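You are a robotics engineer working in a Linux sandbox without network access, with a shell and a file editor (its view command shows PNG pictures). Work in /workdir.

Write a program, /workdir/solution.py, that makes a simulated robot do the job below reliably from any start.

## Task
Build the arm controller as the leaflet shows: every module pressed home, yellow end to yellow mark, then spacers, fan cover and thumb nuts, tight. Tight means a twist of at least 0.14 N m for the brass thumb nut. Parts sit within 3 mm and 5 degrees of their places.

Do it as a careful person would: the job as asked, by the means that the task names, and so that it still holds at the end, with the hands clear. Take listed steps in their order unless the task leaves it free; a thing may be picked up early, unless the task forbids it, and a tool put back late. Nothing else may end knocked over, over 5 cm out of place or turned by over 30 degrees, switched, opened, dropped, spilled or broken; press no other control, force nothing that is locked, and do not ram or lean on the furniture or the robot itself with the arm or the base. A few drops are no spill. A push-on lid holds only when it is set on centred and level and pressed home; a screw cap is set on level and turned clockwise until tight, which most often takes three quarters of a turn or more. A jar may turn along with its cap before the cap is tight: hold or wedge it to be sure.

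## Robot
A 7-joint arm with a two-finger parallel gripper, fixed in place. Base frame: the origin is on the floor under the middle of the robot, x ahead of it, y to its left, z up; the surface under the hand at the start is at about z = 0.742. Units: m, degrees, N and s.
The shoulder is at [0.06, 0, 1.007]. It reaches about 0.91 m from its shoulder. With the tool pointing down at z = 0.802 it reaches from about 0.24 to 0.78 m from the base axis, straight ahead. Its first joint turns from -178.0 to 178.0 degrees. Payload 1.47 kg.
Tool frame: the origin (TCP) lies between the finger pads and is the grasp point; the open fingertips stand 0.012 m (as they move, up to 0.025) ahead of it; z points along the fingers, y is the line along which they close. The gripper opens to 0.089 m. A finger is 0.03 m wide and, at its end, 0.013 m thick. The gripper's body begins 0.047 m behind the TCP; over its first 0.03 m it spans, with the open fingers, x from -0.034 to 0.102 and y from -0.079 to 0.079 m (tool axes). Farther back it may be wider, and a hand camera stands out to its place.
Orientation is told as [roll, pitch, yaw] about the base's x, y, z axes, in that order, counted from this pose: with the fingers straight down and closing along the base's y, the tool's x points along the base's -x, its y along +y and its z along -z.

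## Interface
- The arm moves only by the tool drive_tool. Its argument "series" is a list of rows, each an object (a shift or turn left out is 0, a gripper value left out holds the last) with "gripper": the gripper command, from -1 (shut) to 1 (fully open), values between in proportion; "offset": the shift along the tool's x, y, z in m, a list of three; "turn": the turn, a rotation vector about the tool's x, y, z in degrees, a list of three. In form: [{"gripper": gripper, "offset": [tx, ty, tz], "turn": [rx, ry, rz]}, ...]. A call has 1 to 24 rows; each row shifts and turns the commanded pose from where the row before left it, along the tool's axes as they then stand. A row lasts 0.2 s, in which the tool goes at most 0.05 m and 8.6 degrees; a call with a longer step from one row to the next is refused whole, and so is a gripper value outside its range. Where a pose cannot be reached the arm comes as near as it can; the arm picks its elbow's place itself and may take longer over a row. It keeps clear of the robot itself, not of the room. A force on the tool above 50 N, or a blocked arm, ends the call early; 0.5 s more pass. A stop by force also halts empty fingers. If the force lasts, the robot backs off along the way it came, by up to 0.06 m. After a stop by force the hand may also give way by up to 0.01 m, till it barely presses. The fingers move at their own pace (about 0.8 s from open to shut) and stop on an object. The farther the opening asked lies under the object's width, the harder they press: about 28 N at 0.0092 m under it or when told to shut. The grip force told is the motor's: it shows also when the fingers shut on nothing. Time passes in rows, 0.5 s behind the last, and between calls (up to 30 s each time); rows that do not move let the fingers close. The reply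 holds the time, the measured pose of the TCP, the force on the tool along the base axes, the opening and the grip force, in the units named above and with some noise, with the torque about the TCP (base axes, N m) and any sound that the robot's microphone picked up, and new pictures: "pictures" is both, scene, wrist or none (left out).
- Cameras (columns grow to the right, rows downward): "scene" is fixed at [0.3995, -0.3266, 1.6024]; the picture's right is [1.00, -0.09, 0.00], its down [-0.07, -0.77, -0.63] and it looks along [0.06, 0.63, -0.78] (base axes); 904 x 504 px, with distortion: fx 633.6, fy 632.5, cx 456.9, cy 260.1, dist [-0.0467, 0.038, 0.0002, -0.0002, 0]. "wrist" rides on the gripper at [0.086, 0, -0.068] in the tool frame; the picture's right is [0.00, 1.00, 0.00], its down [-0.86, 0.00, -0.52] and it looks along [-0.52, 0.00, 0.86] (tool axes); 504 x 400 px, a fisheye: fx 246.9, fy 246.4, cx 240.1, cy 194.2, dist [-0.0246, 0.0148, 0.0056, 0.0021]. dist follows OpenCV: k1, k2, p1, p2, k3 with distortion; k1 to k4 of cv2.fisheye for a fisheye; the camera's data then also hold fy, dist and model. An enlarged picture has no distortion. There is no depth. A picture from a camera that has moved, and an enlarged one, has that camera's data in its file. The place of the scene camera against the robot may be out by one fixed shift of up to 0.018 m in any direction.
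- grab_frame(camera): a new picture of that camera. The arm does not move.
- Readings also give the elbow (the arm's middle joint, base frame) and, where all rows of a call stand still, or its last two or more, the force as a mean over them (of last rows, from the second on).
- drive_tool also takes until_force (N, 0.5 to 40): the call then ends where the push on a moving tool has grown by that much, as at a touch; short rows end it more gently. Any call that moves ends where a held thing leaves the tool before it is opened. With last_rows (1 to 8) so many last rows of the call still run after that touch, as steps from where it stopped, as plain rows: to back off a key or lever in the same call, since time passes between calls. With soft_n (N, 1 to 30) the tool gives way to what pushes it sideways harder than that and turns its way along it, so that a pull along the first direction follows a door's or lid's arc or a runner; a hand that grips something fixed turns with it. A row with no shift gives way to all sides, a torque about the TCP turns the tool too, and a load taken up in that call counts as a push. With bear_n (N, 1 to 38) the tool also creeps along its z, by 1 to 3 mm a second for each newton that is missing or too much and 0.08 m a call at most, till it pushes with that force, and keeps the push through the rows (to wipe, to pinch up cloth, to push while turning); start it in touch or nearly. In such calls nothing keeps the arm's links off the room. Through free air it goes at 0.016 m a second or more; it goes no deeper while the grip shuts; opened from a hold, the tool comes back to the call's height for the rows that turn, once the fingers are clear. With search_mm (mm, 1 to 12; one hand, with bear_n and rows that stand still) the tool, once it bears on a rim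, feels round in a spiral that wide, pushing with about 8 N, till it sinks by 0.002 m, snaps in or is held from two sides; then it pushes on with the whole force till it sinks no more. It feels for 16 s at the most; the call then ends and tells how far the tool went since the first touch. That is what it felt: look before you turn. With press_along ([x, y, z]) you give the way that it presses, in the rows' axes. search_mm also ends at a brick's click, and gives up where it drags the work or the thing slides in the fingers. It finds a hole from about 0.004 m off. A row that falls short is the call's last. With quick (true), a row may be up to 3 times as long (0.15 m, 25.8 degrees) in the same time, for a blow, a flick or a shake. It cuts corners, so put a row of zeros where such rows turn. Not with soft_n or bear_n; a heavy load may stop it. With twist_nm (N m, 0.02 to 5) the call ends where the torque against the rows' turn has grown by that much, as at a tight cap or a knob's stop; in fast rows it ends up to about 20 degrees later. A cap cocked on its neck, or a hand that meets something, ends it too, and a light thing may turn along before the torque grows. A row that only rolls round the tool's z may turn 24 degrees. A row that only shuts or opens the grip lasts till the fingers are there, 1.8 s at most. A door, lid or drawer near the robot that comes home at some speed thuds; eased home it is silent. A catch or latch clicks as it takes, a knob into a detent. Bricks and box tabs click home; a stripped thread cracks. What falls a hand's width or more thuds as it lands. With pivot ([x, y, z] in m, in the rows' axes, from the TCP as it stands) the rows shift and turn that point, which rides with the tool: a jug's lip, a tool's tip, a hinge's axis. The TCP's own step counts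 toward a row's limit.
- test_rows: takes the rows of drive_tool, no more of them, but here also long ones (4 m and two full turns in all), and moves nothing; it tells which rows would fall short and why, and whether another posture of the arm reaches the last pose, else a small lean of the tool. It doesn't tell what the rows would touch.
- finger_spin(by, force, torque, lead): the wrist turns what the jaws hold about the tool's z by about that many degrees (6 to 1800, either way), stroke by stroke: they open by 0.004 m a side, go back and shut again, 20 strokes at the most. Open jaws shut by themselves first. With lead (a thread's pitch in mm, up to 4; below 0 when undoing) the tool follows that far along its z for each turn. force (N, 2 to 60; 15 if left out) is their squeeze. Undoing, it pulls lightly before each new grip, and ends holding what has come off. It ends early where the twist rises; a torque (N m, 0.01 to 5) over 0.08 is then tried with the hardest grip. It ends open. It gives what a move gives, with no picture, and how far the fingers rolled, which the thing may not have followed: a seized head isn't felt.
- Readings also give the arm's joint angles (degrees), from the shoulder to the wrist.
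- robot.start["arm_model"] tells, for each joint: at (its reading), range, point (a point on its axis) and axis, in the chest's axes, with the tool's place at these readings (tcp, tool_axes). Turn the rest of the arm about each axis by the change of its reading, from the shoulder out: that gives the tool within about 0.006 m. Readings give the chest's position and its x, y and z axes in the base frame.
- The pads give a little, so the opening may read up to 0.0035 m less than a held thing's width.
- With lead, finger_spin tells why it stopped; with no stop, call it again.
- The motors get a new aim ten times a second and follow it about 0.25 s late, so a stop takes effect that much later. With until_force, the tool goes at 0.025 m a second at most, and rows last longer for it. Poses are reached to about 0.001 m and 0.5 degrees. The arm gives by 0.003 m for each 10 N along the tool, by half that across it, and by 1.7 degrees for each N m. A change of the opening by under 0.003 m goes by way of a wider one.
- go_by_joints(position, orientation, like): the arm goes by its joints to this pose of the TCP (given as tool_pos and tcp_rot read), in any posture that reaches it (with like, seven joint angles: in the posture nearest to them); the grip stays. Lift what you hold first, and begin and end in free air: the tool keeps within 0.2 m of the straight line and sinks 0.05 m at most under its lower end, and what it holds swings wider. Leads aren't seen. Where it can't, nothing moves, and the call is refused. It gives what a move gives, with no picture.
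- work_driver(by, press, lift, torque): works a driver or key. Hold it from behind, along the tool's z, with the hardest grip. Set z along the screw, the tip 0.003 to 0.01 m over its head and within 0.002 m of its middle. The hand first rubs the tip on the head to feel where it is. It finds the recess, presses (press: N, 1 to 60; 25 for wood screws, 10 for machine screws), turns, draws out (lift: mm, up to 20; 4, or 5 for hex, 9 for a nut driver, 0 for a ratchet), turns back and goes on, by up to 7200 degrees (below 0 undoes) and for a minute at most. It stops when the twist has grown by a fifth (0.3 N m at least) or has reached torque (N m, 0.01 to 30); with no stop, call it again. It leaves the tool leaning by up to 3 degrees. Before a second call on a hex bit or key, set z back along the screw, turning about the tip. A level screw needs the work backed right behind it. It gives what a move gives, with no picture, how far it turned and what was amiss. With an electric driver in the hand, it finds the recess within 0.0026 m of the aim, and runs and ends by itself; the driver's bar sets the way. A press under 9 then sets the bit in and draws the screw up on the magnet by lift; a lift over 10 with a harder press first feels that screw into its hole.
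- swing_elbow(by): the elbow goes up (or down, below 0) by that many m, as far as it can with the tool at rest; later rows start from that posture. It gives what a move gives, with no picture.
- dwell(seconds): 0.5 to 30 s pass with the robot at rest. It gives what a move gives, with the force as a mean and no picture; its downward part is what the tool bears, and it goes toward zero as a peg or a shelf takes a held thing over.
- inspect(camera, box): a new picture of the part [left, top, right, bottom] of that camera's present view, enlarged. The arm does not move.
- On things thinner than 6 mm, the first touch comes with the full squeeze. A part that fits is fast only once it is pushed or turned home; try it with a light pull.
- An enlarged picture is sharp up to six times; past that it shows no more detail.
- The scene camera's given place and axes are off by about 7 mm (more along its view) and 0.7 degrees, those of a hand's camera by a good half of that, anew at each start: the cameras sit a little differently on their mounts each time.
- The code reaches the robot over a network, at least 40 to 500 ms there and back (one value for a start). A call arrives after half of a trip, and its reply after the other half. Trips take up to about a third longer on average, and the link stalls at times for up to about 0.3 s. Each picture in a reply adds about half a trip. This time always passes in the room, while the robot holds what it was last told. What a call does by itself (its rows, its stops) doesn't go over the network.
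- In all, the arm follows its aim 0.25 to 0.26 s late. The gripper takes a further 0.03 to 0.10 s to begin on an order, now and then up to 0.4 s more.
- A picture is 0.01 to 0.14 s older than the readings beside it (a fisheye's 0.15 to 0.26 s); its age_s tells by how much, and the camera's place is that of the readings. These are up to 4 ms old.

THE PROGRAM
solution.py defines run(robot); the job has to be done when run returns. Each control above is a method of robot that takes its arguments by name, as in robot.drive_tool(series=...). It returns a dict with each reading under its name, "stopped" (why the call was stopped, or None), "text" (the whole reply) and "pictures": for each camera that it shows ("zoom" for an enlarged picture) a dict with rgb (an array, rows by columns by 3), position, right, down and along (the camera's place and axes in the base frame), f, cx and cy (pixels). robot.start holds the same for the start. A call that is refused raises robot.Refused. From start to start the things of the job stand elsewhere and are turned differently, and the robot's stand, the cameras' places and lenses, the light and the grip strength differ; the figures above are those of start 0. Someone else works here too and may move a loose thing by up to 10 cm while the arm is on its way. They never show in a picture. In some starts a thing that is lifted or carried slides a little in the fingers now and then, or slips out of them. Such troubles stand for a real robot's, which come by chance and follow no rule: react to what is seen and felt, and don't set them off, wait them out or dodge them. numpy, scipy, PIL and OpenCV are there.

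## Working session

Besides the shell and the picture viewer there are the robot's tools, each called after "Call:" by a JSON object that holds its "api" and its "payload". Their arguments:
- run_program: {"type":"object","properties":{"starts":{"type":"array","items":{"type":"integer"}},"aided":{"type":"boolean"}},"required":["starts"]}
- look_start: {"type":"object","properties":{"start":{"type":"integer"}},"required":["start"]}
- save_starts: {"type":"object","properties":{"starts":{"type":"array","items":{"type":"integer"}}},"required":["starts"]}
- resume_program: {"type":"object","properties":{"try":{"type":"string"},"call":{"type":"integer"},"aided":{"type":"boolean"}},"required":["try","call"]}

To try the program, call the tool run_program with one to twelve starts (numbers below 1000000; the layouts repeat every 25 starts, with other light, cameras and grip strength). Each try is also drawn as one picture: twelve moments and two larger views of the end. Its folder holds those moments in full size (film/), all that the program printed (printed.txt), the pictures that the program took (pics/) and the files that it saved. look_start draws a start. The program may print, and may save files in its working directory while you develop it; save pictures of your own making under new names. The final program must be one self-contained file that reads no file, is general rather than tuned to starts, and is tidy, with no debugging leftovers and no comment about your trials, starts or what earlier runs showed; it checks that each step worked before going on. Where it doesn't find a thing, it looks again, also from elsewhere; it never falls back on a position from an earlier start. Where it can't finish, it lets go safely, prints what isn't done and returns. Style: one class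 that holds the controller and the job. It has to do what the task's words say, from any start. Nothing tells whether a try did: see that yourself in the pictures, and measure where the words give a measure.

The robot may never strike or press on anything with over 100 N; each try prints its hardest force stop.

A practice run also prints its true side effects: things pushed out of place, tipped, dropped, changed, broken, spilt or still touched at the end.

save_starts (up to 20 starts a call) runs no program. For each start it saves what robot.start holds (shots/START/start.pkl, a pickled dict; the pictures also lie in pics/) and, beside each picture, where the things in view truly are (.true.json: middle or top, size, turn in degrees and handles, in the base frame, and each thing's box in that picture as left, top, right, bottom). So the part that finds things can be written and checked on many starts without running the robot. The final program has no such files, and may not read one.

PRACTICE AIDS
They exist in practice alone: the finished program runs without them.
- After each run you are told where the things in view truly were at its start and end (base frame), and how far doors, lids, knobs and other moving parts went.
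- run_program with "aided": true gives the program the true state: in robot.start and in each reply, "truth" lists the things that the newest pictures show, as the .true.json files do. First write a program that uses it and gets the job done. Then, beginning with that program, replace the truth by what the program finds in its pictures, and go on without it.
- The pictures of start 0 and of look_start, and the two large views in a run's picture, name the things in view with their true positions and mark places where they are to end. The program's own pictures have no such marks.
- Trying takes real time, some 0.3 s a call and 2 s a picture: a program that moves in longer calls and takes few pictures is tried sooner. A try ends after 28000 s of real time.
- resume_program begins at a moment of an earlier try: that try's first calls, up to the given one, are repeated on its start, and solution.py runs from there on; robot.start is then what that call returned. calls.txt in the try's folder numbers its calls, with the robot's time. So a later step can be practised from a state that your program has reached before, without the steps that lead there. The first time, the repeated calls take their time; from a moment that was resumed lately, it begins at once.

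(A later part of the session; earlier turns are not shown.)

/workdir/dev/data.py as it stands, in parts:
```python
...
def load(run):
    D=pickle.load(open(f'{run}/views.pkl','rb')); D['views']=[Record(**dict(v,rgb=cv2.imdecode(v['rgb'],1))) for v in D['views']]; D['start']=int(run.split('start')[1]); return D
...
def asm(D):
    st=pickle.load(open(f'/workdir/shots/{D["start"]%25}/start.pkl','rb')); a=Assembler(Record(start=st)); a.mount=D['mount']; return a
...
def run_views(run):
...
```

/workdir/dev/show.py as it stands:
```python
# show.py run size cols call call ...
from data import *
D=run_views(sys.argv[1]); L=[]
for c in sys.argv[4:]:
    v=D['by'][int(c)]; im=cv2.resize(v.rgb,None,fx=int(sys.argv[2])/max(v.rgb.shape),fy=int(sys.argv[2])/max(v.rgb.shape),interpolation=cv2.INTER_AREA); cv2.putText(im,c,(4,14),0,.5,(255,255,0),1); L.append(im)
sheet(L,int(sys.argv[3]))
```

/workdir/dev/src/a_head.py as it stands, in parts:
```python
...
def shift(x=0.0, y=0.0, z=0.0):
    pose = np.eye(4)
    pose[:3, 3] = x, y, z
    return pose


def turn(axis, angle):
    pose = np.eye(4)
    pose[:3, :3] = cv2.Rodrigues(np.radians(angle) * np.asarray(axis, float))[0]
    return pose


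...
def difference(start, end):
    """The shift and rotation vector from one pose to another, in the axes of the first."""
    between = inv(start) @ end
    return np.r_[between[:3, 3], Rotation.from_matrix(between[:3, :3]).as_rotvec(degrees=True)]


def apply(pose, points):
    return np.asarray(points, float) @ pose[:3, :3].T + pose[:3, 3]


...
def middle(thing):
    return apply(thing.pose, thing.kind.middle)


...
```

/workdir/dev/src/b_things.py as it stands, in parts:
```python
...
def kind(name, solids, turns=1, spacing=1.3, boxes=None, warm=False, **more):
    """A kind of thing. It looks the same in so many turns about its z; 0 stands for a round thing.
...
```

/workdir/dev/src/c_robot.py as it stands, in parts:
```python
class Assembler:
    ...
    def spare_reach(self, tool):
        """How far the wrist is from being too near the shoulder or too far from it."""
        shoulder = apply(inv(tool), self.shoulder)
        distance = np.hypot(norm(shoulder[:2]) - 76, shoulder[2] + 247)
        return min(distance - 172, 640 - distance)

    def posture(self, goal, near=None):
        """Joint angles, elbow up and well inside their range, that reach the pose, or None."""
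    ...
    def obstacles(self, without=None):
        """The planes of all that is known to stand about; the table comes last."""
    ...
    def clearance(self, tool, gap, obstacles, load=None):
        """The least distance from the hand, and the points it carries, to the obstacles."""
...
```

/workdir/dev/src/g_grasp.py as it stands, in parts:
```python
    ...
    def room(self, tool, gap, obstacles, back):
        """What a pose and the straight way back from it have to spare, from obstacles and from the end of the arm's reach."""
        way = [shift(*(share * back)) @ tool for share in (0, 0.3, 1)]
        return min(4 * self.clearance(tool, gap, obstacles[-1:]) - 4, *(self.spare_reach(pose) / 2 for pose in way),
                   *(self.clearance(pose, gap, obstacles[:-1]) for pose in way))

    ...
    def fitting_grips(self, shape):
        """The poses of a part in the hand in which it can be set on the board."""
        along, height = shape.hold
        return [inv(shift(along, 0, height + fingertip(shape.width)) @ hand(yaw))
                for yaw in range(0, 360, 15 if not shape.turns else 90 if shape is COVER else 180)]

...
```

```bash
cd /workdir; grep -n -m1 -A45 '===== 9 green' runs/013_start2/trace.txt | cut -c1-220; grep -n -m1 -B9 -A1 'not where' runs/013_start3/trace.txt | cut -c1-220;  grep -n -B9 -A1 'not go home' runs/013_start3/trace.txt | cut -c1-260
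```

```text
403:# ===== 9 green plug
404-306 go_by_joints  t431.6 [310.8, -57.2, 866.9] [0.2, 9.8, -87.4] gap 22.5
405-307 dwell  t432.9 [311.1, -57.3, 866.9] [0.0, 10.0, -87.5] gap 22.5
406-308 inspect box=[149, 22, 327, 200]
407-# seen ['thumb nut@[-16.0, -115.0] y94 m0.88 t1.38', 'green plu@[-71.0, -108.0] y-175 m0.68 t0.78']
408-309 go_by_joints  t435.1 [276.5, -48.8, 867.2] [0.2, 10.0, -117.3] gap 22.5
409-310 dwell  t436.3 [276.7, -48.9, 867.2] [0.2, 9.9, -117.2] gap 22.5
410-311 inspect box=[149, 22, 327, 200]
411-# seen ['thumb nut@[-16.0, -115.0] y92 m0.90 t1.40', 'green plu@[-71.0, -108.0] y-177 m0.59 t0.72']
412-312 go_by_joints  t439.7 [246.3, 10.2, 997.5] [-0.2, 9.9, -177.6] gap 22.5
413-313 dwell  t440.9 [246.3, 10.3, 997.1] [-0.2, 9.8, -177.5] gap 22.5
414-314 inspect box=[133, 5, 344, 217]
415-# seen ['thumb nut@[-17.0, -116.0] y91 m0.88 t1.38', 'spacer@[27.0, -90.0] y91 m0.79 t1.29', 'green plu@[-71.0, -109.0] y-177 m0.72 t0.82', 'spacer@[-124.0, -36.0] y90 m0.80 t1.30', 'spacer@[-220.0, -47.0] y90 m0.37 
416-315 go_by_joints  t445.4 [310.7, -57.2, 867.1] [0.0, 10.1, -87.5] gap 22.5
417-316 dwell  t446.6 [310.6, -57.1, 867.1] [0.0, 10.1, -87.5] gap 22.5
418-317 inspect box=[149, 23, 327, 200]
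419-# seen ['thumb nut@[-17.0, -115.0] y94 m0.88 t1.38', 'green plu@[-70.0, -108.0] y-176 m0.75 t1.23']
420-# moving green plu@[-70.0, -108.0] y-176 m0.75 t1.23 ([-3.0, 0.0, 0.0, 0.0, 0.0, 0.0], 8, 21)
421-318 go_by_joints  t451.3 [312.0, 10.7, 821.0] [-0.1, -3.0, -176.7] gap 22.5 cpu1.1
422-319 drive series=1 g=27.7 t452.4 [312.1, 10.7, 821.0] [-0.1, -3.0, -176.7] gap 27.8
423-320 dwell  t453.6 [312.1, 10.7, 821.0] [-0.1, -3.0, -176.7] gap 27.8
424-321 inspect box=[155, 119, 315, 278]
425-# fit pick green plug q0.71 [0.24, 0.01, 0.11, 0.0, 0.0, 0.82]
426-# verify pick green plu@[-71.0, -109.0] y-176 m0.72 [0.01, 0.11, -0.0, -0.0, 0.0, 0.04]
427-322 drive series=1 t454.9 [311.4, 11.1, 796.7] [-0.1, -2.9, -175.9] gap 27.8
428-323 drive series=3 until_force=5 t457.0 [309.2, 10.1, 772.3] [-0.1, -2.9, -175.9] gap 27.8
429-324 drive series=1 g=0.0 t458.1 [309.2, 10.1, 772.3] [-0.1, -2.8, -175.9] gap 21.4
430-325 drive series=4 t459.7 [311.2, 10.0, 836.7] [-0.1, -2.9, -175.9] gap 21.4
431-326 drive series=8 t462.1 [315.4, -233.3, 835.4] [0.3, -3.1, 143.2] gap 21.4
432-327 drive series=3 t463.5 [316.7, -234.7, 786.7] [0.2, -3.1, 143.3] gap 21.4
433-328 drive series=1 until_force=2.5 t465.2 [316.5, -235.5, 772.3] [0.2, -3.1, 143.3] gap 20.6 STOP stopped in row 1: the force on the tool changed by as much as was asked
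434-329 drive series=1 g=27.7 t466.3 [316.7, -235.6, 771.0] [0.2, -3.1, 143.3] gap 28.0
435-330 drive series=4 t467.8 [317.3, -235.8, 821.5] [0.2, -3.0, 143.3] gap 28.0
436-331 go_by_joints  t469.4 [267.6, -188.3, 867.0] [-0.2, 10.0, 137.5] gap 28.0
437-332 dwell  t470.6 [267.6, -188.3, 866.9] [-0.2, 9.9, 137.5] gap 28.0
438-333 inspect box=[150, 22, 328, 200]
439-# seen ['green plu@[176.0, -101.0] y144 m0.63 t0.66']
440-334 go_by_joints  t473.9 [250.8, -254.8, 867.1] [0.2, 10.0, -162.4] gap 28.0
441-335 dwell  t475.1 [250.9, -254.5, 867.1] [0.2, 10.0, -162.4] gap 28.0
442-336 inspect box=[149, 23, 327, 200]
443-# seen ['green plu@[176.0, -101.0] y143 m0.62 t0.66']
444-337 go_by_joints  t478.4 [271.2, -191.2, 997.4] [0.2, 10.1, 137.4] gap 28.0
445-338 dwell  t479.6 [271.2, -191.2, 997.0] [0.1, 10.0, 137.5] gap 28.0
446-339 inspect box=[133, 6, 344, 217]
447-# seen ['green plu@[175.0, -101.0] y143 m0.78 t1.24', 'spacer@[27.0, -90.0] y90 m0.74 t1.24', 'thumb nut@[-17.0, -115.0] y90 m0.80 t1.30', 'green plu@[309.0, -142.0] y-129 m0.73 t0.92', 'thumb nut@[155.0, 87.0] y88 m
448-340 go_by_joints  t482.2 [267.9, -187.5, 867.1] [0.1, 9.9, 137.5] gap 28.0
66-49 dwell  t66.2 [582.3, 173.9, 872.6] [0.1, 10.1, -161.4] gap 89.0
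67-50 inspect box=[150, 25, 328, 202]
68-# seen ['orange re@[252.0, 118.0] y162 m0.82 t1.30', 'red drive@[209.0, 81.0] y-115 m0.93 t1.21', 'purple dr@[156.0, 79.0] y-151 m0.86 t1.10']
69-51 go_by_joints  t68.2 [647.5, 196.6, 828.0] [0.1, -0.1, -160.2] gap 89.0
70-52 drive series=1 g=20.4 t69.6 [647.3, 196.7, 828.4] [0.1, -0.1, -160.1] gap 20.2
71-53 dwell  t70.8 [647.3, 196.7, 828.3] [0.1, -0.1, -160.1] gap 20.2
72-54 inspect box=[163, 121, 320, 278]
73-# fit pick red driver q0.46 [-0.0, 0.0, -0.93, 0.0, 0.0, 0.02]
74-# verify pick red drive@[209.0, 80.0] y-115 m0.00 [1.11, -0.01, 0.0, 0.0, 0.0, -0.47]
75:# !!!!! recover the red driver is not where it was
76-# ===== 0 red driver
105-77 drive series=2 t101.1 [435.5, 347.7, 801.3] [-0.1, 0.1, -45.2] gap 10.5 F[-2.1, -1.8, 0.7]
106-78 drive series=2 t102.1 [435.7, 347.8, 801.3] [-0.3, 0.1, -45.2] gap 10.5 F[-2.7, -1.7, 1.6]
107-79 drive series=2 t103.1 [435.7, 347.8, 801.3] [-0.3, 0.1, -45.2] gap 10.5 F[-4.1, -2.7, 1.3]
108-80 drive series=2 t104.1 [436.1, 347.3, 801.3] [-0.3, 0.2, -45.2] gap 10.5 F[-2.9, -1.6, 1.2]
109-81 drive series=2 t105.1 [436.2, 347.4, 801.2] [-0.4, 0.1, -45.2] gap 10.5 F[-4.3, -2.3, 1.0]
110-# miss [0.03, -0.35, 9.7]
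111-82 drive series=1 until_force=20 t106.5 [436.4, 347.8, 794.9] [-0.6, 0.2, -45.0] gap 10.5 F[-2.4, -2.3, 1.1] STOP stopped in row 1: the force on the tool changed by as much as was asked ['heard: snap']
112-83 drive series=3 bear_n=20 search_mm=3 t123.5 [435.3, 348.2, 794.3] [0.1, -1.1, -44.8] gap 10.5 F[-1.1, -8.2, 9.2] ['mean force: [-1.41, -1.15, 7.63]', 'the tool went since the first touch: [-0.0009, 0.0001, -0.0002]']
113-# sunk [-0.12, 0.12, 2.74] True
114:# !!!!! recover the red driver does not go home
115-84 drive series=2 until_force=15 t126.0 [433.1, 351.2, 838.3] [0.4, -0.9, -45.4] gap 10.5 ['heard: pop']
--
202-151 drive series=6 t219.4 [482.4, 302.1, 839.9] [-0.1, 0.0, 135.0] gap 10.6
203-152 drive series=1 until_force=4 t221.7 [482.8, 300.7, 799.3] [0.0, 0.0, 135.0] gap 10.6 F[-1.1, -0.7, 2.3]
204-153 dwell  t222.8 [482.8, 300.6, 799.0] [0.0, 0.1, 135.0] gap 10.6 F[0.6, -0.4, 2.2] ['mean force: [-0.05, -0.28, 1.86]']
205-154 inspect box=[177, 193, 308, 324]
206-# fit measure_grip purple driver q0.77 [-0.2, 0.06, -0.31, -0.19, -0.23, -0.17]
207-# miss [-0.18, 0.2, 8.47]
208-155 drive series=1 until_force=20 t224.6 [483.1, 300.7, 793.2] [-0.1, 0.0, 135.0] gap 10.6 STOP stopped in row 1: the force on the tool changed by as much as was asked ['heard: snap']
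209-156 drive series=3 bear_n=20 search_mm=3 t233.7 [482.8, 299.5, 793.4] [-1.6, -1.1, 134.6] gap 10.6 STOP stopped in row 3: it sank and bears again, or is held from two sides ['mean force: [-1.05, -0.83, 8.28]', 'the tool went since the first touch: [-0.0001
210-# sunk [0.01, 0.34, 2.94] True
211:# !!!!! recover the purple driver does not go home
212-157 drive series=2 until_force=15 t236.3 [483.4, 300.5, 840.5] [-1.6, -1.1, 134.6] gap 10.6 ['heard: pop']
```

```bash
cd /workdir; sed -n 8,24p runs/013_start3/trace.txt | grep '#'; sed -n 76,150p runs/013_start3/trace.txt | cut -c1-200 | grep -v 'dwell\|inspect'; sed -n 252,264p runs/013_start3/trace.txt | cut -c1-200; python3 - <<'EOF'
import pickle,glob
for r in sorted(glob.glob('/workdir/runs/013*')):
    D=pickle.load(open(r+'/views.pkl','rb')); print(r,D['board'][:3,3].round(2),D['mount'][:3,3].round(2))
EOF
```

```text
# fit find_bench leaflet q0.96 [1.18, -1.86, 3.22, 1.43, -0.03, -0.02]
# fit calibrate board q0.93 [-0.56, 6.6, -0.19, 0.0, 0.0, -0.49]
# fit calibrate board q0.91 [0.04, -0.04, 0.05, 0.0, 0.0, -0.03]
# fit find_bench leaflet q0.94 [1.21, -1.69, 2.93, 1.84, 0.01, 0.01]
# ===== 0 red driver
55 go_by_joints  t72.4 [582.3, 173.5, 872.8] [-0.1, 10.2, -161.5] gap 20.2
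# seen ['orange re@[252.0, 118.0] y162 m0.78 t1.25', 'purple dr@[156.0, 79.0] y-151 m0.86 t1.11', 'red drive@[232.0, 7.0] y-101 m0.90 t1.11']
58 go_by_joints  t75.3 [587.0, 175.0, 1002.2] [-0.1, 10.1, -161.5] gap 20.2
# seen ['orange re@[108.0, 144.0] y-156 m0.96 t1.34', 'orange re@[252.0, 118.0] y161 m0.75 t1.13', 'thumb nut@[176.0, 12.0] y45 m0.85 t1.29', 'black rad@[128.0, -13.0] y108 m0.94 t1.07', 'red drive@[2
61 go_by_joints  t79.7 [544.6, 111.4, 872.2] [-0.1, 10.0, -166.7] gap 20.2 cpu1.8
# seen ['thumb nut@[176.0, 12.0] y42 m0.86 t1.36', 'red drive@[232.0, 7.0] y-101 m0.90 t1.18', 'purple dr@[224.0, -29.0] y-14 m0.91 t1.27']
64 go_by_joints  t83.8 [610.3, 127.5, 828.7] [-0.2, 0.0, -145.7] gap 20.2
65 drive series=1 g=20.4 t84.6 [610.3, 127.6, 828.8] [-0.2, 0.0, -145.7] gap 20.2
# fit pick red driver q0.90 [-0.01, 0.14, 0.2, -0.0, 0.0, -0.4]
# verify pick red drive@[232.0, 7.0] y-101 m0.95 [-0.0, 0.03, 0.0, -0.0, 0.0, 0.06]
68 drive series=1 t87.0 [608.9, 128.3, 803.7] [0.1, -0.1, -146.1] gap 20.2
69 drive series=3 until_force=5 t89.0 [609.1, 128.0, 778.6] [0.1, 0.0, -146.1] gap 20.2
70 drive series=1 g=0.0 t90.2 [609.2, 128.0, 778.7] [0.1, 0.0, -146.1] gap 10.5
71 drive series=4 t91.8 [610.6, 127.1, 844.4] [0.1, 0.0, -146.1] gap 10.5
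72 drive series=15 t95.4 [435.5, 347.9, 844.8] [0.1, 0.0, -45.1] gap 10.5
73 drive series=1 until_force=4 t97.7 [435.4, 347.1, 802.6] [0.3, 0.0, -45.3] gap 10.5
# fit measure_grip red driver q0.76 [0.25, 0.03, -0.09, 0.56, 0.77, -0.19]
76 drive series=2 t100.1 [435.4, 347.6, 801.3] [-0.1, 0.0, -45.3] gap 10.5
77 drive series=2 t101.1 [435.5, 347.7, 801.3] [-0.1, 0.1, -45.2] gap 10.5 F[-2.1, -1.8, 0.7]
78 drive series=2 t102.1 [435.7, 347.8, 801.3] [-0.3, 0.1, -45.2] gap 10.5 F[-2.7, -1.7, 1.6]
79 drive series=2 t103.1 [435.7, 347.8, 801.3] [-0.3, 0.1, -45.2] gap 10.5 F[-4.1, -2.7, 1.3]
80 drive series=2 t104.1 [436.1, 347.3, 801.3] [-0.3, 0.2, -45.2] gap 10.5 F[-2.9, -1.6, 1.2]
81 drive series=2 t105.1 [436.2, 347.4, 801.2] [-0.4, 0.1, -45.2] gap 10.5 F[-4.3, -2.3, 1.0]
# miss [0.03, -0.35, 9.7]
82 drive series=1 until_force=20 t106.5 [436.4, 347.8, 794.9] [-0.6, 0.2, -45.0] gap 10.5 F[-2.4, -2.3, 1.1] STOP stopped in row 1: the force on the tool changed by as much as was asked ['heard: snap'
83 drive series=3 bear_n=20 search_mm=3 t123.5 [435.3, 348.2, 794.3] [0.1, -1.1, -44.8] gap 10.5 F[-1.1, -8.2, 9.2] ['mean force: [-1.41, -1.15, 7.63]', 'the tool went since the first touch: [-0.0009,
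# sunk [-0.12, 0.12, 2.74] True
# !!!!! recover the red driver does not go home
84 drive series=2 until_force=15 t126.0 [433.1, 351.2, 838.3] [0.4, -0.9, -45.4] gap 10.5 ['heard: pop']
85 drive series=18 t130.3 [536.1, 7.3, 837.4] [-0.4, 0.3, -179.8] gap 10.5
86 drive series=3 t131.5 [537.3, 8.5, 787.8] [-0.4, 0.1, -179.8] gap 10.5
87 drive series=1 until_force=2.5 t132.8 [537.3, 8.2, 781.2] [-0.4, 0.2, -179.8] gap 10.5 STOP stopped in row 1: the force on the tool changed by as much as was asked
88 drive series=1 g=17.5 t133.8 [537.3, 8.2, 781.2] [-0.4, 0.2, -179.8] gap 17.6
89 drive series=4 t135.2 [537.0, 8.4, 831.1] [-0.4, 0.2, -179.8] gap 17.6
# ===== 0 red driver
90 go_by_joints  t137.2 [475.8, 3.9, 872.8] [0.1, 10.0, -179.3] gap 17.6
# seen ['thumb nut@[213.0, -94.0] y41 m0.87 t1.37', 'red drive@[267.0, -129.0] y-135 m0.86 t1.12']
93 go_by_joints  t141.3 [538.5, 8.6, 828.0] [0.1, 0.2, -179.9] gap 17.6
94 drive series=1 g=20.4 t142.1 [538.5, 8.6, 829.2] [0.1, 0.2, -179.9] gap 20.4
# fit pick red driver q0.89 [0.02, -0.02, -0.3, 0.0, 0.0, -0.07]
# verify pick red drive@[267.0, -129.0] y-135 m0.91 [0.0, -0.01, -0.0, 0.0, 0.0, -0.03]
97 drive series=1 t144.3 [538.4, 9.3, 803.0] [0.1, 0.1, -179.9] gap 20.4
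98 drive series=3 until_force=5 t146.3 [538.4, 9.1, 778.3] [0.1, 0.2, -179.9] gap 20.4
99 drive series=1 g=0.0 t147.5 [538.4, 9.1, 778.4] [0.1, 0.2, -179.9] gap 10.4
100 drive series=4 t149.0 [538.2, 9.2, 843.9] [0.1, 0.2, -179.9] gap 10.4
101 drive series=21 t153.9 [435.1, 348.7, 843.4] [0.0, -0.2, -45.2] gap 10.4
102 drive series=1 until_force=4 t156.2 [434.0, 349.6, 801.2] [0.0, -0.2, -45.3] gap 10.4
# fit measure_grip red driver q0.97 [0.19, -0.04, 0.23, 0.2, 0.41, -0.12]
105 drive series=2 t158.5 [436.2, 347.9, 801.7] [0.0, -0.2, -45.3] gap 10.4
106 drive series=2 t159.5 [435.0, 347.2, 801.7] [0.0, -0.2, -45.3] gap 10.4
107 drive series=2 t160.6 [435.6, 349.1, 801.8] [0.1, -0.2, -45.3] gap 10.4
108 drive series=2 t161.6 [434.9, 347.5, 801.2] [0.1, -0.2, -45.3] gap 10.4
109 drive series=2 t162.6 [434.4, 348.7, 801.4] [0.0, -0.2, -45.3] gap 10.4
110 drive series=2 t163.6 [435.2, 348.9, 801.2] [0.0, -0.2, -45.3] gap 10.4
# miss [0.06, 0.48, 9.48]
111 drive series=1 until_force=20 t165.1 [434.8, 348.5, 791.9] [0.0, -0.2, -45.3] gap 10.4 STOP stopped in row 1: the force on the tool changed by as much as was asked ['heard: snap']
# sunk [-0.34, 0.08, 0.18] True
112 drive series=1 g=17.4 t166.1 [435.7, 349.1, 791.6] [0.0, -0.2, -45.3] gap 17.7
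# ===== 3 red driver
189 go_by_joints  t277.5 [689.3, 221.7, 873.1] [-0.1, 9.8, -160.5] gap 17.6
190 dwell  t278.6 [689.1, 221.7, 873.0] [-0.1, 9.8, -160.6] gap 17.6
191 inspect box=[151, 24, 328, 201]
# seen ['red drive@[249.0, 191.0] y109 m0.95 t1.25', 'orange re@[252.0, 118.0] y163 m0.86 t1.21']
# moving red drive@[249.0, 191.0] y109 m0.95 t1.25 ([-12.0, 0.0, 0.0, 0.0, 2.0, 0.0], 8, 16)
192 go_by_joints  t283.0 [749.0, 235.5, 821.4] [-0.3, -12.0, 63.4] gap 17.6
193 drive series=1 g=22.5 t284.0 [749.1, 235.5, 821.6] [-0.3, -12.0, 63.5] gap 22.4
194 dwell  t285.1 [749.1, 235.5, 821.6] [-0.3, -12.0, 63.5] gap 22.4
195 inspect box=[161, 122, 323, 284]
# fit pick red driver q0.95 [0.01, 0.02, 0.29, 0.0, 0.0, 0.04]
# verify pick red drive@[249.0, 191.0] y109 m0.24 [0.02, 0.01, 0.0, 0.0, 0.0, 0.04]
# !!!!! recover the red driver is not where it was
/workdir/runs/013_start0 [479.32 253.26 753.15] [ 90.1   -1.69 -62.99]
/workdir/runs/013_start1 [443.99 288.52 752.98] [ 84.22  -1.8  -67.02]
/workdir/runs/013_start11 [443.98 359.28 753.29] [ 89.39   3.21 -72.  ]
/workdir/runs/013_start2 [418.06 -59.96 753.73] [ 89.2    1.95 -71.  ]
/workdir/runs/013_start3 [444.1  288.43 752.86] [ 90.28  -1.43 -65.31]
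/workdir/runs/013_start5 [408.65 253.19 753.23] [ 88.8   -3.54 -75.62]
```

```bash
cd /workdir; python3 dev/show.py 013_start3 500 3 54 75 104 154 195 50; grep -h 'fit measure_grip' runs/013_*/trace.txt | awk '{$1="";$2="";$3="";print}' | sort | cut -c1-100
```

```text
   black radio module q0.56 [-0.51, 0.46, 0.03, 0.13, 0.4, 0.85]
   black radio module q0.76 [0.06, -0.25, 0.27, 0.03, 0.62, -0.23]
   black radio module q0.84 [0.16, -0.03, 0.3, 0.03, 0.16, 0.06]
   black radio module q0.85 [0.06, -0.03, 0.29, 0.0, -1.06, 0.25]
   blue processor q0.79 [0.46, 0.08, 0.11, 0.06, -0.8, 0.3]
   blue processor q0.81 [0.39, -0.34, 0.31, 0.08, 0.04, -0.05]
   blue processor q0.83 [0.39, 0.18, 0.3, 0.08, -0.18, 0.43]
   blue processor q0.84 [-0.27, -0.05, 0.14, 0.07, -0.56, 0.35]
   fan cover q0.83 [0.01, 0.19, -0.12, 0.06, -0.22, 0.05]
   fan cover q0.87 [0.12, 0.06, -0.21, 0.09, -0.02, 0.01]
   green plug q0.80 [-0.11, 0.02, -0.23, -0.34, 0.11, -0.31]
   green plug q0.84 [-0.59, 0.28, -0.44, -0.13, -0.46, 0.14]
   green plug q0.84 [1.05, -0.38, -0.28, 0.05, 0.33, 0.1]
   green plug q0.85 [-0.52, 0.13, -0.4, -0.35, -0.37, 0.03]
   green plug q0.85 [0.25, -0.13, -0.18, 0.3, 0.39, -0.17]
   orange relay q0.67 [-0.52, 0.06, 0.01, 0.04, 1.38, 0.13]
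   orange relay q0.69 [0.23, 0.07, -0.04, 0.01, -1.4, -0.06]
   orange relay q0.71 [-0.35, 0.34, -0.07, -0.13, 1.79, -0.19]
   orange relay q0.73 [-0.59, 0.45, -0.06, -0.13, 1.21, -0.06]
   orange relay q0.76 [0.01, -0.43, -0.03, 0.12, -0.38, -0.1]
   orange relay q0.82 [0.9, 0.47, -0.15, -0.06, -2.3, 0.28]
   orange relay q0.84 [-0.04, -0.45, -0.08, 0.21, -0.21, -0.07]
   orange relay q0.93 [-0.95, 0.19, -0.35, -0.17, 1.0, -0.59]
   purple driver q0.77 [-0.2, 0.06, -0.31, -0.19, -0.23, -0.17]
   purple driver q0.83 [0.53, -0.06, -0.04, 0.8, -0.68, 0.37]
   purple driver q0.91 [0.03, 0.21, 0.13, 0.07, 0.54, -0.06]
   purple driver q0.93 [-0.47, -0.07, 0.3, 0.05, 0.58, -0.15]
   purple driver q0.93 [0.23, 0.08, 0.03, -0.14, -0.67, -0.18]
   purple driver q0.94 [-0.08, -0.01, 0.35, 0.0, 0.37, -0.27]
   purple driver q0.94 [-0.15, -0.04, 0.13, -0.37, 0.34, 0.22]
   purple driver q0.94 [0.24, -0.0, 0.04, -0.03, -0.16, 0.19]
   purple driver q0.95 [-0.15, -0.11, 0.07, 0.18, 0.76, 0.27]
   purple driver q0.96 [-0.22, -0.16, 0.13, 0.06, 0.53, 0.04]
   purple driver q0.97 [-0.28, 0.07, 0.01, 0.47, 0.13, -0.17]
   purple driver q0.97 [0.1, 0.11, 0.23, 0.06, -0.31, -0.19]
   red driver q0.76 [0.25, 0.03, -0.09, 0.56, 0.77, -0.19]
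   red driver q0.87 [0.12, -0.1, 0.01, 0.29, -0.05, -0.23]
   red driver q0.88 [-0.19, 0.08, 0.14, -0.09, 0.82, 0.63]
   red driver q0.90 [-0.2, 0.03, 0.18, -0.11, 0.68, 0.06]
   red driver q0.92 [0.34, -0.01, 0.28, 0.02, -0.56, -0.22]
   red driver q0.93 [0.02, 0.25, -0.19, 0.26, -0.16, 0.37]
   red driver q0.93 [0.2, -0.11, 0.02, 0.25, 0.83, 0.17]
   red driver q0.93 [0.26, -0.15, 0.08, 0.16, -0.28, 0.08]
   red driver q0.94 [0.09, 0.03, 0.28, 0.12, -0.31, 0.12]
   red driver q0.96 [0.28, 0.08, 0.09, -0.06, -0.24, 0.15]
   red driver q0.97 [0.19, -0.04, 0.23, 0.2, 0.41, -0.12]
   spacer q0.66 [-0.01, 0.2, -0.08, -0.74, 0.59, -0.01]
   spacer q0.76 [-0.31, -0.14, -0.06, -0.65, 0.62, 0.01]
   spacer q0.76 [-0.35, -0.62, 0.0, -1.22, 0.66, -0.01]
   spacer q0.77 [-0.4, -0.03, -0.01, -0.7, 0.58, -0.02]
   spacer q0.77 [-0.48, -0.57, -0.18, -0.57, 0.23, 0.0]
   spacer q0.78 [0.76, 0.3, -0.16, 0.5, -0.92, -0.01]
   spacer q0.81 [-0.42, -0.43, 0.04, -0.61, 0.53, -0.02]
   spacer q0.82 [-0.26, -0.1, -0.04, -0.61, 0.49, -0.04]
   teal power module q0.67 [-0.44, 0.24, 0.01, 0.02, -0.17, 0.07]
   teal power module q0.72 [-0.21, -0.08, 0.22, -0.02, 0.15, 0.26]
   teal power module q0.74 [0.3, -0.16, 0.22, 0.02, -0.21, 0.19]
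   teal power module q0.80 [-0.32, -0.05, 0.26, 0.08, 0.16, -0.09]
   thumb nut q0.53 [-0.46, 0.07, 0.04, -0.44, 0.48, -0.03]
   thumb nut q0.59 [-0.59, -0.33, 0.06, -0.02, 0.35, -0.03]
   thumb nut q0.62 [-0.26, -0.05, 0.01, -0.92, 1.74, 0.0]
   thumb nut q0.62 [0.21, -0.16, -0.07, 1.23, -0.33, 0.04]
```

View /workdir/tmp/m.png

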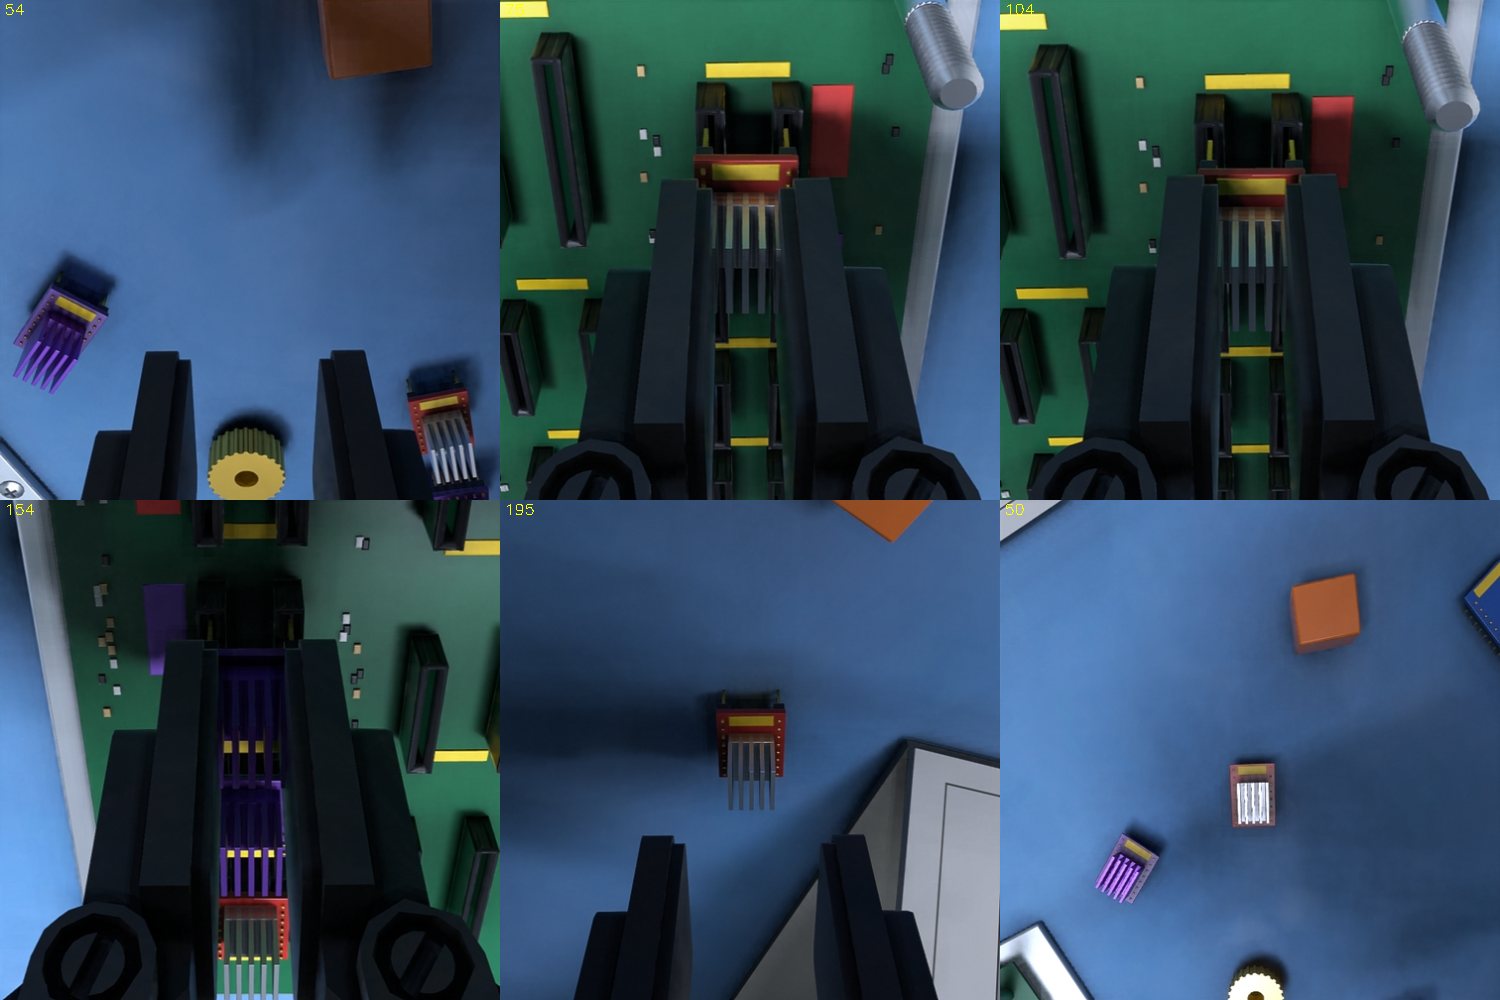

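```bash
cd /workdir; cat >> dev/data.py <<'EOF'
BYNAME={k.name:k for k in KINDS}
def states(run):
    run=run if '/' in run else '/workdir/runs/'+run; out=[]
    with open(run+'/states.pkl','rb') as o:
        while True:
            try: out.append(pickle.load(o))
            except EOFError: return out
def restore(run,call):
    """assembler as at the last snapshot before this call"""
    D=run_views(run); a=asm(D); n,s=[x for x in states(run) if x[0]<=call][-1]
    for k in 'mount board table furniture mat tiles aim'.split(): setattr(a,k,s[k])
    a.parts=[Record(kind=BYNAME[k],pose=p,trust=t,examined=False) for k,p,t in s['parts']]; a.fitted=[Record(kind=BYNAME[k],pose=p) for k,p in s['fitted']]
    a.needed=a.needed[len(a.fitted):]
    return D,a
EOF
cat > tmp/d1.py <<'EOF'
import sys; sys.path.insert(0,'/workdir/dev')
from data import *
for run,call in (('013_start2',306),('013_start5',470)):
    D,a=restore(run,call); shape,place=PLACES[len(a.fitted)]; print(run,shape.name,place); seat=a.board@shift(*place); ob=a.obstacles()
    for grip in a.fitting_grips(shape)[:1]:
        for yaw in (0,180):
            t=seat@turn(Z,yaw)@inv(grip); print(yaw,a.room(t,shape.width+6,ob,Z*50),a.spare_reach(t),a.posture(t),a.posture(shift(z=50)@t))
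            print([ (i,round(a.clearance(t,shape.width+6,ob[i:i+1]),1)) for i in range(len(ob)) if a.clearance(t,shape.width+6,ob[i:i+1])<8],len(ob))
    print([(p.kind.name[:6],apply(inv(a.board),middle(p)).round()[:2].tolist(),round(p.trust,2)) for p in a.parts])
EOF
python3 tmp/d1.py; grep -n 'moving green\|no way' runs/013_start{2,5}/trace.txt | cut -c1-170
```

```text
013_start2 green plug (-52, -43, 2)
0 5.0190984002617824 69.45924914419032 [ -1.45  -8.06   0.   160.2   -0.    27.86  88.63] [ -1.45 -17.64   0.   157.99  -0.    39.65  88.63]
[(18, np.float64(7.6)), (23, np.float64(5.0))] 35
180 5.0190984002617824 69.45924914419021 [ -1.44  -8.06   0.   160.2   -0.    27.86 -91.35] [ -1.44 -17.64   0.   157.99  -0.    39.65 -91.35]
[(18, np.float64(7.6)), (23, np.float64(5.0))] 35
[('spacer', [-290.0, 101.0], np.float32(1.32)), ('fan co', [-227.0, -45.0], np.float32(1.18)), ('spacer', [-124.0, -36.0], np.float32(1.36)), ('spacer', [-34.0, 120.0], np.float32(1.25)), ('thumb ', [40.0, 133.0], np.float32(1.4)), ('thumb ', [-17.0, -115.0], np.float32(1.12)), ('spacer', [27.0, -90.0], np.float32(1.29)), ('green ', [-71.0, -108.0], np.float32(1.14)), ('green ', [309.0, -142.0], np.float32(1.27)), ('thumb ', [146.0, 143.0], np.float32(1.35)), ('orange', [342.0, -42.0], np.float32(0.45)), ('thumb ', [156.0, 87.0], np.float32(1.3))]
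013_start5 green plug (-18, -43, 2)
0 5.019098400261896 139.0937290822721 [ 37.61   3.82   0.   146.34   0.01  29.83  82.55] [ 37.61  -3.94   0.   144.55   0.01  39.38  82.55]
[(15, np.float64(7.1)), (16, np.float64(7.6)), (19, np.float64(7.6)), (22, np.float64(5.0))] 34
180 5.01909840026201 139.09372908227203 [ 37.62   3.83   0.   146.32   0.01  29.84 -97.44] [ 37.62  -3.92   0.   144.54   0.01  39.38 -97.44]
[(15, np.float64(7.1)), (16, np.float64(7.6)), (19, np.float64(7.6)), (22, np.float64(5.0))] 34
[('spacer', [-273.0, 250.0], np.float32(1.41)), ('spacer', [-227.0, 128.0], np.float32(1.45)), ('fan co', [-244.0, -19.0], np.float32(1.2)), ('blue p', [-278.0, -172.0], np.float64(0.47)), ('spacer', [-35.0, 120.0], np.float32(1.34)), ('thumb ', [3.0, 136.0], np.float32(1.34)), ('thumb ', [83.0, 152.0], np.float32(1.27)), ('thumb ', [314.0, 87.0], np.float32(1.39)), ('spacer', [184.0, -25.0], np.float32(1.36)), ('thumb ', [166.0, -95.0], np.float32(1.35))]
runs/013_start2/trace.txt:420:# moving green plu@[-70.0, -108.0] y-176 m0.75 t1.23 ([-3.0, 0.0, 0.0, 0.0, 0.0, 0.0], 8, 21)
runs/013_start2/trace.txt:464:# moving green plu@[176.0, -101.0] y144 up0.05 m0.77 t0.88 None
runs/013_start2/trace.txt:465:# !!!!! recover there is no way to grasp the green plug
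runs/013_start2/trace.txt:475:# moving green plu@[310.0, -142.0] y29 up0.03 m0.77 t0.94 ([60.0, 18.0, 2.0, 2.0, -7.0, 0.0], 8, 15)
runs/013_start2/trace.txt:495:# moving green plu@[275.0, -78.0] y-7 up0.02 m0.74 t1.11 None
runs/013_start2/trace.txt:496:# !!!!! recover there is no way to grasp the green plug
runs/013_start2/trace.txt:506:# moving green plu@[274.0, -79.0] y145 up-0.00 m0.72 t1.05 None
runs/013_start2/trace.txt:507:# !!!!! recover there is no way to grasp the green plug
runs/013_start2/trace.txt:517:# moving green plu@[176.0, -101.0] y116 up0.02 m0.77 t0.87 ([57.0, -6.0, -10.0, 4.0, -7.0, 0.0], 5, 15)
runs/013_start2/trace.txt:537:# moving green plu@[177.0, -51.0] y6 up0.02 m0.88 t1.22 None
runs/013_start2/trace.txt:538:# !!!!! recover there is no way to grasp the green plug
runs/013_start2/trace.txt:548:# moving green plu@[177.0, -51.0] y8 up0.02 m0.82 t1.12 None
runs/013_start2/trace.txt:549:# !!!!! recover there is no way to grasp the green plug
runs/013_start2/trace.txt:555:# moving green plu@[274.0, -78.0] y-11 up0.02 m0.83 t1.20 ([60.0, 24.0, 0.0, 0.0, -7.0, 1.0], 8, 15)
runs/013_start2/trace.txt:575:# moving green plu@[273.0, -40.0] y110 up0.02 m0.76 t0.87 None
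runs/013_start2/trace.txt:576:# !!!!! recover there is no way to grasp the green plug
runs/013_start5/trace.txt:597:# moving green plu@[217.0, -120.0] y-30 up0.02 m0.79 t0.92 ([60.0, 0.0, 0.0, 1.0, -7.0, 0.0], 9, 15)
runs/013_start5/trace.txt:617:# moving green plu@[272.0, -127.0] y89 up0.01 m0.78 t1.17 None
runs/013_start5/trace.txt:618:# !!!!! recover there is no way to grasp the green plug
runs/013_start5/trace.txt:628:# moving green plu@[273.0, -127.0] y113 up0.02 m0.79 t1.05 None
runs/013_start5/trace.txt:629:# !!!!! recover there is no way to grasp the green plug
runs/013_start5/trace.txt:639:# moving green plu@[273.0, -127.0] y-2 up0.02 m0.83 t1.22 None
runs/013_start5/trace.txt:640:# !!!!! recover there is no way to grasp the green plug
runs/013_start5/trace.txt:650:# moving green plu@[273.0, -127.0] y-118 up-0.05 m0.81 t1.12 None
runs/013_start5/trace.txt:651:# !!!!! recover there is no way to grasp the green plug
runs/013_start5/trace.txt:661:# moving green plu@[273.0, -126.0] y114 up0.01 m0.77 t1.15 None
runs/013_start5/trace.txt:662:# !!!!! recover there is no way to grasp the green plug
runs/013_start5/trace.txt:672:# moving green plu@[272.0, -128.0] y-9 up0.01 m0.79 t1.20 None
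runs/013_start5/trace.txt:673:# !!!!! recover there is no way to grasp the green plug
```

```bash
cd /workdir; cat > tmp/d2.py <<'EOF'
import sys; sys.path.insert(0,'/workdir/dev')
from data import *
import time
for run in sorted(glob.glob('/workdir/runs/013*')):
    D=run_views(run); a=asm(D); a.mount=D['mount']
    for v in D['views']:
        if v.caller[0]!='measure_grip': continue
        K=BYNAME[v.held[0]]; p0=v.tool@v.held[1]; R=shift(*-v.tool[:3,3])@v.tool; res=[]; t=time.time()
        for dz in (-2,0,2,4,6,8):
            p=shift(*(R[:3,2]*dz))@p0
            fr=shift(*apply(p,K.middle))@R
            q,_,qu=a.fit([v],K,p,(2,0.3,2,0.3,3,0.5),(1.2,0.8,0.5,0.4),fr)
            d=difference(shift(*apply(p0,K.middle))@R, q@inv(p0)@shift(*apply(p0,K.middle))@R); res.append((qu,d,dz))
        res.sort(key=lambda r:-r[0]); b=res[0]; o=[r for r in res if abs(r[1][2]-b[1][2])+abs(r[1][0]-b[1][0])>1.2]
        print(run[-7:],v.call,K.name[:8],'q%.2f'%b[0],b[1][[0,2,4]].round(1),'| next q%.2f'%o[0][0],o[0][1][[0,2,4]].round(1),'<<<' if abs(b[1][[0,2]]).max()>1 else '')
EOF
python3 tmp/d2.py
```

```text
_start0 62 red driv q0.89 [ 0.5 -0.6  0.8] | next q0.83 [1.7 0.8 5.1] 
_start0 95 purple d q0.93 [ 0.4 -0.4  0.8] | next q0.83 [2.  0.5 3.6] 
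_start1 62 red driv q0.92 [-0.4  0.   0.8] | next q0.86 [ 2.4  0.1 11.6] 
_start1 88 purple d q0.95 [ 0.2 -0.2  1. ] | next q0.84 [-1.8 -0.   0.9] 
_start1 115 purple d q0.96 [ 0.3 -0.4  0.7] | next q0.81 [-1.  -0.7  0.2] 
_start1 141 red driv q0.93 [-0.2  0.4  0.3] | next q0.82 [0.5 1.7 0.7] 
_start1 163 teal pow q0.76 [ 0.1 -0.7  0.1] | next q0.66 [ 1.3 -2.2  1.7] 
_start1 188 black ra q0.62 [-3.1  2.9 -2.6] | next q0.55 [-2.4  7.2 -1.7] <<<
_start1 208 blue pro q0.86 [ 0.9 -0.9  0.7] | next q0.55 [1.  1.2 1.6] 
_start1 250 orange r q0.90 [-1.8  1.9 -0.4] | next q0.74 [ 3.2 -2.1  3.3] <<<
_start1 276 orange r q0.97 [-2.8  3.1  0.5] | next q0.91 [ 2.1 -3.4 -1. ] <<<
_start1 305 green pl q0.85 [-1.3  0.6  0.4] | next q0.54 [ 0.4  4.5 -1.7] <<<
_start1 349 green pl q0.83 [-0.9  0.8  0.5] | next q0.55 [ 0.5  4.9 -2.3] 
_start1 375 spacer q0.66 [ 0.1 -0.2 -1.1] | next q0.56 [ 0.3 -1.6  2.7] 
_start1 401 spacer q0.74 [-0.1  0.1 -0.9] | next q0.56 [ 0.2  1.9 -1.3] 
_start1 433 spacer q0.72 [-0.4  1.1 -0.3] | next q0.65 [ 1.2 -1.1 -0.7] <<<
_start1 478 spacer q0.75 [-0.8  0.5 -0.4] | next q0.65 [ 0.2 -1.1  0.1] 
_start1 504 fan cove q0.83 [-0.   0.1  0.2] | next q0.43 [0.3 3.6 0.7] 
_start1 531 thumb nu q0.60 [-0.9  1.1 -2.1] | next q0.52 [ 1.2 -0.9 -0.4] <<<
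start11 63 red driv q0.96 [ 0.3 -0.2  0.2] | next q0.86 [1.9 0.6 3.1] 
start11 85 purple d q0.93 [ 1.  -0.9  0.6] | next q0.82 [ 2.5 -0.3  1.7] 
start11 109 purple d q0.97 [ 0.4 -0.6  0.3] | next q0.84 [1.7 0.6 1.4] 
start11 133 red driv q0.88 [ 0.2 -0.4 -1.2] | next q0.80 [0.6 2.1 0.1] 
start11 159 teal pow q0.76 [ 0.7 -0.7  0.6] | next q0.49 [ 2.5 -0.3  2.4] 
start11 186 black ra q0.84 [ 0.4 -0.6 -0.8] | next q0.65 [-0.8 -1.2 -2.8] 
start11 228 blue pro q0.84 [ 0.6 -0.4 -0.4] | next q0.47 [1.8 0.2 1.3] 
start11 250 orange r q0.95 [-3.3  3.1 -2.1] | next q0.82 [ 2.6 -4.6 -1.9] <<<
start11 276 orange r q0.93 [-2.2  2.1 -0.5] | next q0.72 [ 5.6 -7.7 -0.3] <<<
start11 298 green pl q0.84 [-0.4  0.3  0.4] | next q0.55 [-0.1 -1.9 -4.7] 
start11 324 green pl q0.86 [-0.9  0.7  0.4] | next q0.58 [ 0.2 -1.2  0.1] 
start11 350 spacer q0.82 [-0.1  0.1 -0.8] | next q0.63 [ 1.  -0.9 -2.2] 
start11 377 spacer q0.77 [-0.8  0.4 -0.9] | next q0.48 [-1.   2.7 -2.3] 
start11 403 spacer q0.76 [-0.4  0.1 -1.3] | next q0.59 [ 0.9 -2.6  1.4] 
start11 445 spacer q0.80 [-0.3 -0.1 -0.8] | next q0.49 [ 1.2 -3.4  3.4] 
start11 471 fan cove q0.87 [0.1 0.2 0. ] | next q0.50 [0.3 3.3 0.1] 
start11 494 thumb nu q0.57 [-0.8  0.7 -2.5] | next q0.36 [-0.1 -2.3  0.2] 
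start11 525 thumb nu q0.64 [ 1.9 -2.1 -0.2] | next q0.39 [-3.6  1.9 -5.1] <<<
start11 572 thumb nu q0.62 [ 1.9 -2.2  1.1] | next q0.57 [-2.8  2.1 -0.6] <<<
_start2 59 red driv q0.87 [ 0.1 -0.   0.1] | next q0.78 [1.3 1.3 2.8] 
_start2 86 purple d q0.91 [ 0.3 -0.4  2.2] | next q0.90 [-0.8  0.4  0.8] 
_start2 112 purple d q0.83 [0.4 0.1 0.7] | next q0.73 [-0.2  2.2 -1.5] 
_start2 137 red driv q0.93 [ 0.3 -0.2  0.3] | next q0.83 [-0.9 -0.7 -1.3] 
_start2 179 teal pow q0.68 [ 0.9 -0.5  0.2] | next q0.46 [1.1 2.7 0.5] 
_start2 206 black ra q0.74 [ 1.  -1.1 -0.2] | next q0.68 [ 2.8 -0.7  2.7] <<<
_start2 245 blue pro q0.81 [ 0.8 -0.8  0.3] | next q0.61 [1.8 0.4 2. ] 
_start2 268 orange r q0.84 [-3.   2.5 -1.3] | next q0.68 [ 2.  -3.6 -0.2] <<<
_start2 294 orange r q0.97 [-3.6  3.  -1.7] | next q0.77 [-0.1 -1.2  0.3] <<<
_start3 75 red driv q0.94 [0.1 2.4 0.3] | next q0.77 [0.5 5.4 6.5] <<<
_start3 104 red driv q0.98 [ 0.1 -0.6  0.4] | next q0.85 [2.2 0.1 5.9] 
_start3 131 purple d q0.96 [ 0.3 -0.1  0.1] | next q0.82 [1.5 1.6 4.7] 
_start3 154 purple d q0.91 [0.3 2.2 1.5] | next q0.81 [1.  3.7 2.5] <<<
_start3 177 purple d q0.93 [ 0.2 -0.2  0.7] | next q0.83 [-1.7 -0.5 -1.3] 
_start5 62 red driv q0.93 [ 0.5 -0.8  0.3] | next q0.86 [1.5 0.6 3.3] 
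_start5 88 purple d q0.95 [ 0.5 -0.9  0.5] | next q0.81 [1.9 0.  3.2] 
_start5 114 purple d q0.94 [ 0.3 -0.1  0.2] | next q0.81 [-2.1 -0.2 -4.3] 
_start5 140 red driv q0.93 [ 0.8 -1.   0.7] | next q0.83 [1.7 0.5 3.4] 
_start5 183 teal pow q0.77 [ 0.8 -0.8  0.6] | next q0.54 [ 0.8 -2.7 -0.9] 
_start5 258 black ra q0.88 [ 1.1 -1.4  0.9] | next q0.68 [2.  0.1 2.9] <<<
_start5 295 blue pro q0.68 [-0.1  1.1 -2.8] | next q0.55 [0.7 7.8 2.7] <<<
_start5 366 blue pro q0.81 [ 0.3 -0.9 -0.4] | next q0.52 [1.3 0.7 1.6] 
_start5 392 orange r q0.87 [-2.1  2.9 -0.6] | next q0.72 [ 3.1 -1.5  3. ] <<<
_start5 418 orange r q0.91 [-1.8  2.4 -0.8] | next q0.76 [ 2.9 -3.8  2.8] <<<
_start5 439 green pl q0.80 [-0.   0.3  0.1] | next q0.59 [ 2.2  4.  -2.7] 
```

```bash
cd /workdir; awk 'NR>=403' runs/013_start2/trace.txt | grep -A1 inspect | grep -v '^--' | paste - - | cut -c1-190 | head -50
```

```text
308 inspect box=[149, 22, 327, 200]	# seen ['thumb nut@[-16.0, -115.0] y94 m0.88 t1.38', 'green plu@[-71.0, -108.0] y-175 m0.68 t0.78']
311 inspect box=[149, 22, 327, 200]	# seen ['thumb nut@[-16.0, -115.0] y92 m0.90 t1.40', 'green plu@[-71.0, -108.0] y-177 m0.59 t0.72']
314 inspect box=[133, 5, 344, 217]	# seen ['thumb nut@[-17.0, -116.0] y91 m0.88 t1.38', 'spacer@[27.0, -90.0] y91 m0.79 t1.29', 'green plu@[-71.0, -109.0] y-177 m0.72 t0.82', 'spacer@[-124.0
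317 inspect box=[149, 23, 327, 200]	# seen ['thumb nut@[-17.0, -115.0] y94 m0.88 t1.38', 'green plu@[-70.0, -108.0] y-176 m0.75 t1.23']
321 inspect box=[155, 119, 315, 278]	# fit pick green plug q0.71 [0.24, 0.01, 0.11, 0.0, 0.0, 0.82]
333 inspect box=[150, 22, 328, 200]	# seen ['green plu@[176.0, -101.0] y144 m0.63 t0.66']
336 inspect box=[149, 23, 327, 200]	# seen ['green plu@[176.0, -101.0] y143 m0.62 t0.66']
339 inspect box=[133, 6, 344, 217]	# seen ['green plu@[175.0, -101.0] y143 m0.78 t1.24', 'spacer@[27.0, -90.0] y90 m0.74 t1.24', 'thumb nut@[-17.0, -115.0] y90 m0.80 t1.30', 'green plu@[309.
342 inspect box=[149, 23, 326, 200]	# seen ['green plu@[175.0, -101.0] y145 m0.58 t0.68']
345 inspect box=[149, 22, 327, 200]	# seen ['green plu@[177.0, -101.0] y144 m0.68 t0.80']
348 inspect box=[132, 6, 343, 217]	# seen ['green plu@[176.0, -101.0] y143 m0.81 t1.27', 'spacer@[28.0, -90.0] y90 m0.69 t1.19', 'thumb nut@[-16.0, -115.0] y90 m0.82 t1.32', 'green plu@[310.
351 inspect box=[149, 23, 326, 201]	# seen ['green plu@[176.0, -101.0] y144 up0.05 m0.77 t0.88']
354 inspect box=[149, 23, 327, 200]	# seen ['green plu@[310.0, -141.0] y119 up0.02 m0.72 t0.81']
357 inspect box=[151, 23, 328, 200]	# seen ['green plu@[310.0, -142.0] y29 up0.03 m0.77 t0.94']
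361 inspect box=[161, 125, 308, 273]	# fit pick green plug q0.48 [-0.19, 0.18, -0.01, 0.45, 0.06, -2.39]
373 inspect box=[149, 23, 326, 200]	# seen ['green plu@[275.0, -78.0] y-7 up0.02 m0.74 t1.11']
376 inspect box=[139, 13, 337, 211]	# seen ['green plu@[274.0, -78.0] y-105 up-0.02 m0.94 t1.28', 'green plu@[176.0, -101.0] y144 m0.75 t0.92']
379 inspect box=[149, 23, 327, 200]	# seen ['green plu@[274.0, -79.0] y145 up-0.00 m0.72 t1.05']
382 inspect box=[148, 23, 326, 201]	# seen ['green plu@[176.0, -101.0] y145 m0.65 t0.78']
385 inspect box=[149, 23, 326, 201]	# seen ['green plu@[176.0, -101.0] y116 up0.02 m0.77 t0.87']
389 inspect box=[164, 130, 308, 274]	# fit pick green plug q0.50 [0.18, 0.01, -0.01, -0.09, -0.17, -0.21]
401 inspect box=[149, 23, 327, 200]	# seen ['green plu@[177.0, -51.0] y6 up0.02 m0.88 t1.22']
404 inspect box=[139, 12, 337, 210]	# seen ['green plu@[176.0, -51.0] y-75 up-0.01 m0.92 t1.25', 'spacer@[27.0, -90.0] y91 m0.75 t1.25', 'green plu@[274.0, -79.0] y-112 up-0.03 m0.83 t1.17',
407 inspect box=[150, 23, 328, 200]	# seen ['green plu@[177.0, -51.0] y8 up0.02 m0.82 t1.12']
410 inspect box=[150, 22, 328, 200]	# seen ['green plu@[274.0, -78.0] y-11 up0.02 m0.83 t1.20']
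414 inspect box=[165, 176, 306, 318]	# fit pick green plug q0.71 [2.52, -0.32, 0.08, -2.56, -0.48, -0.25]
426 inspect box=[150, 23, 327, 201]	# seen ['green plu@[273.0, -40.0] y110 up0.02 m0.76 t0.87']
```

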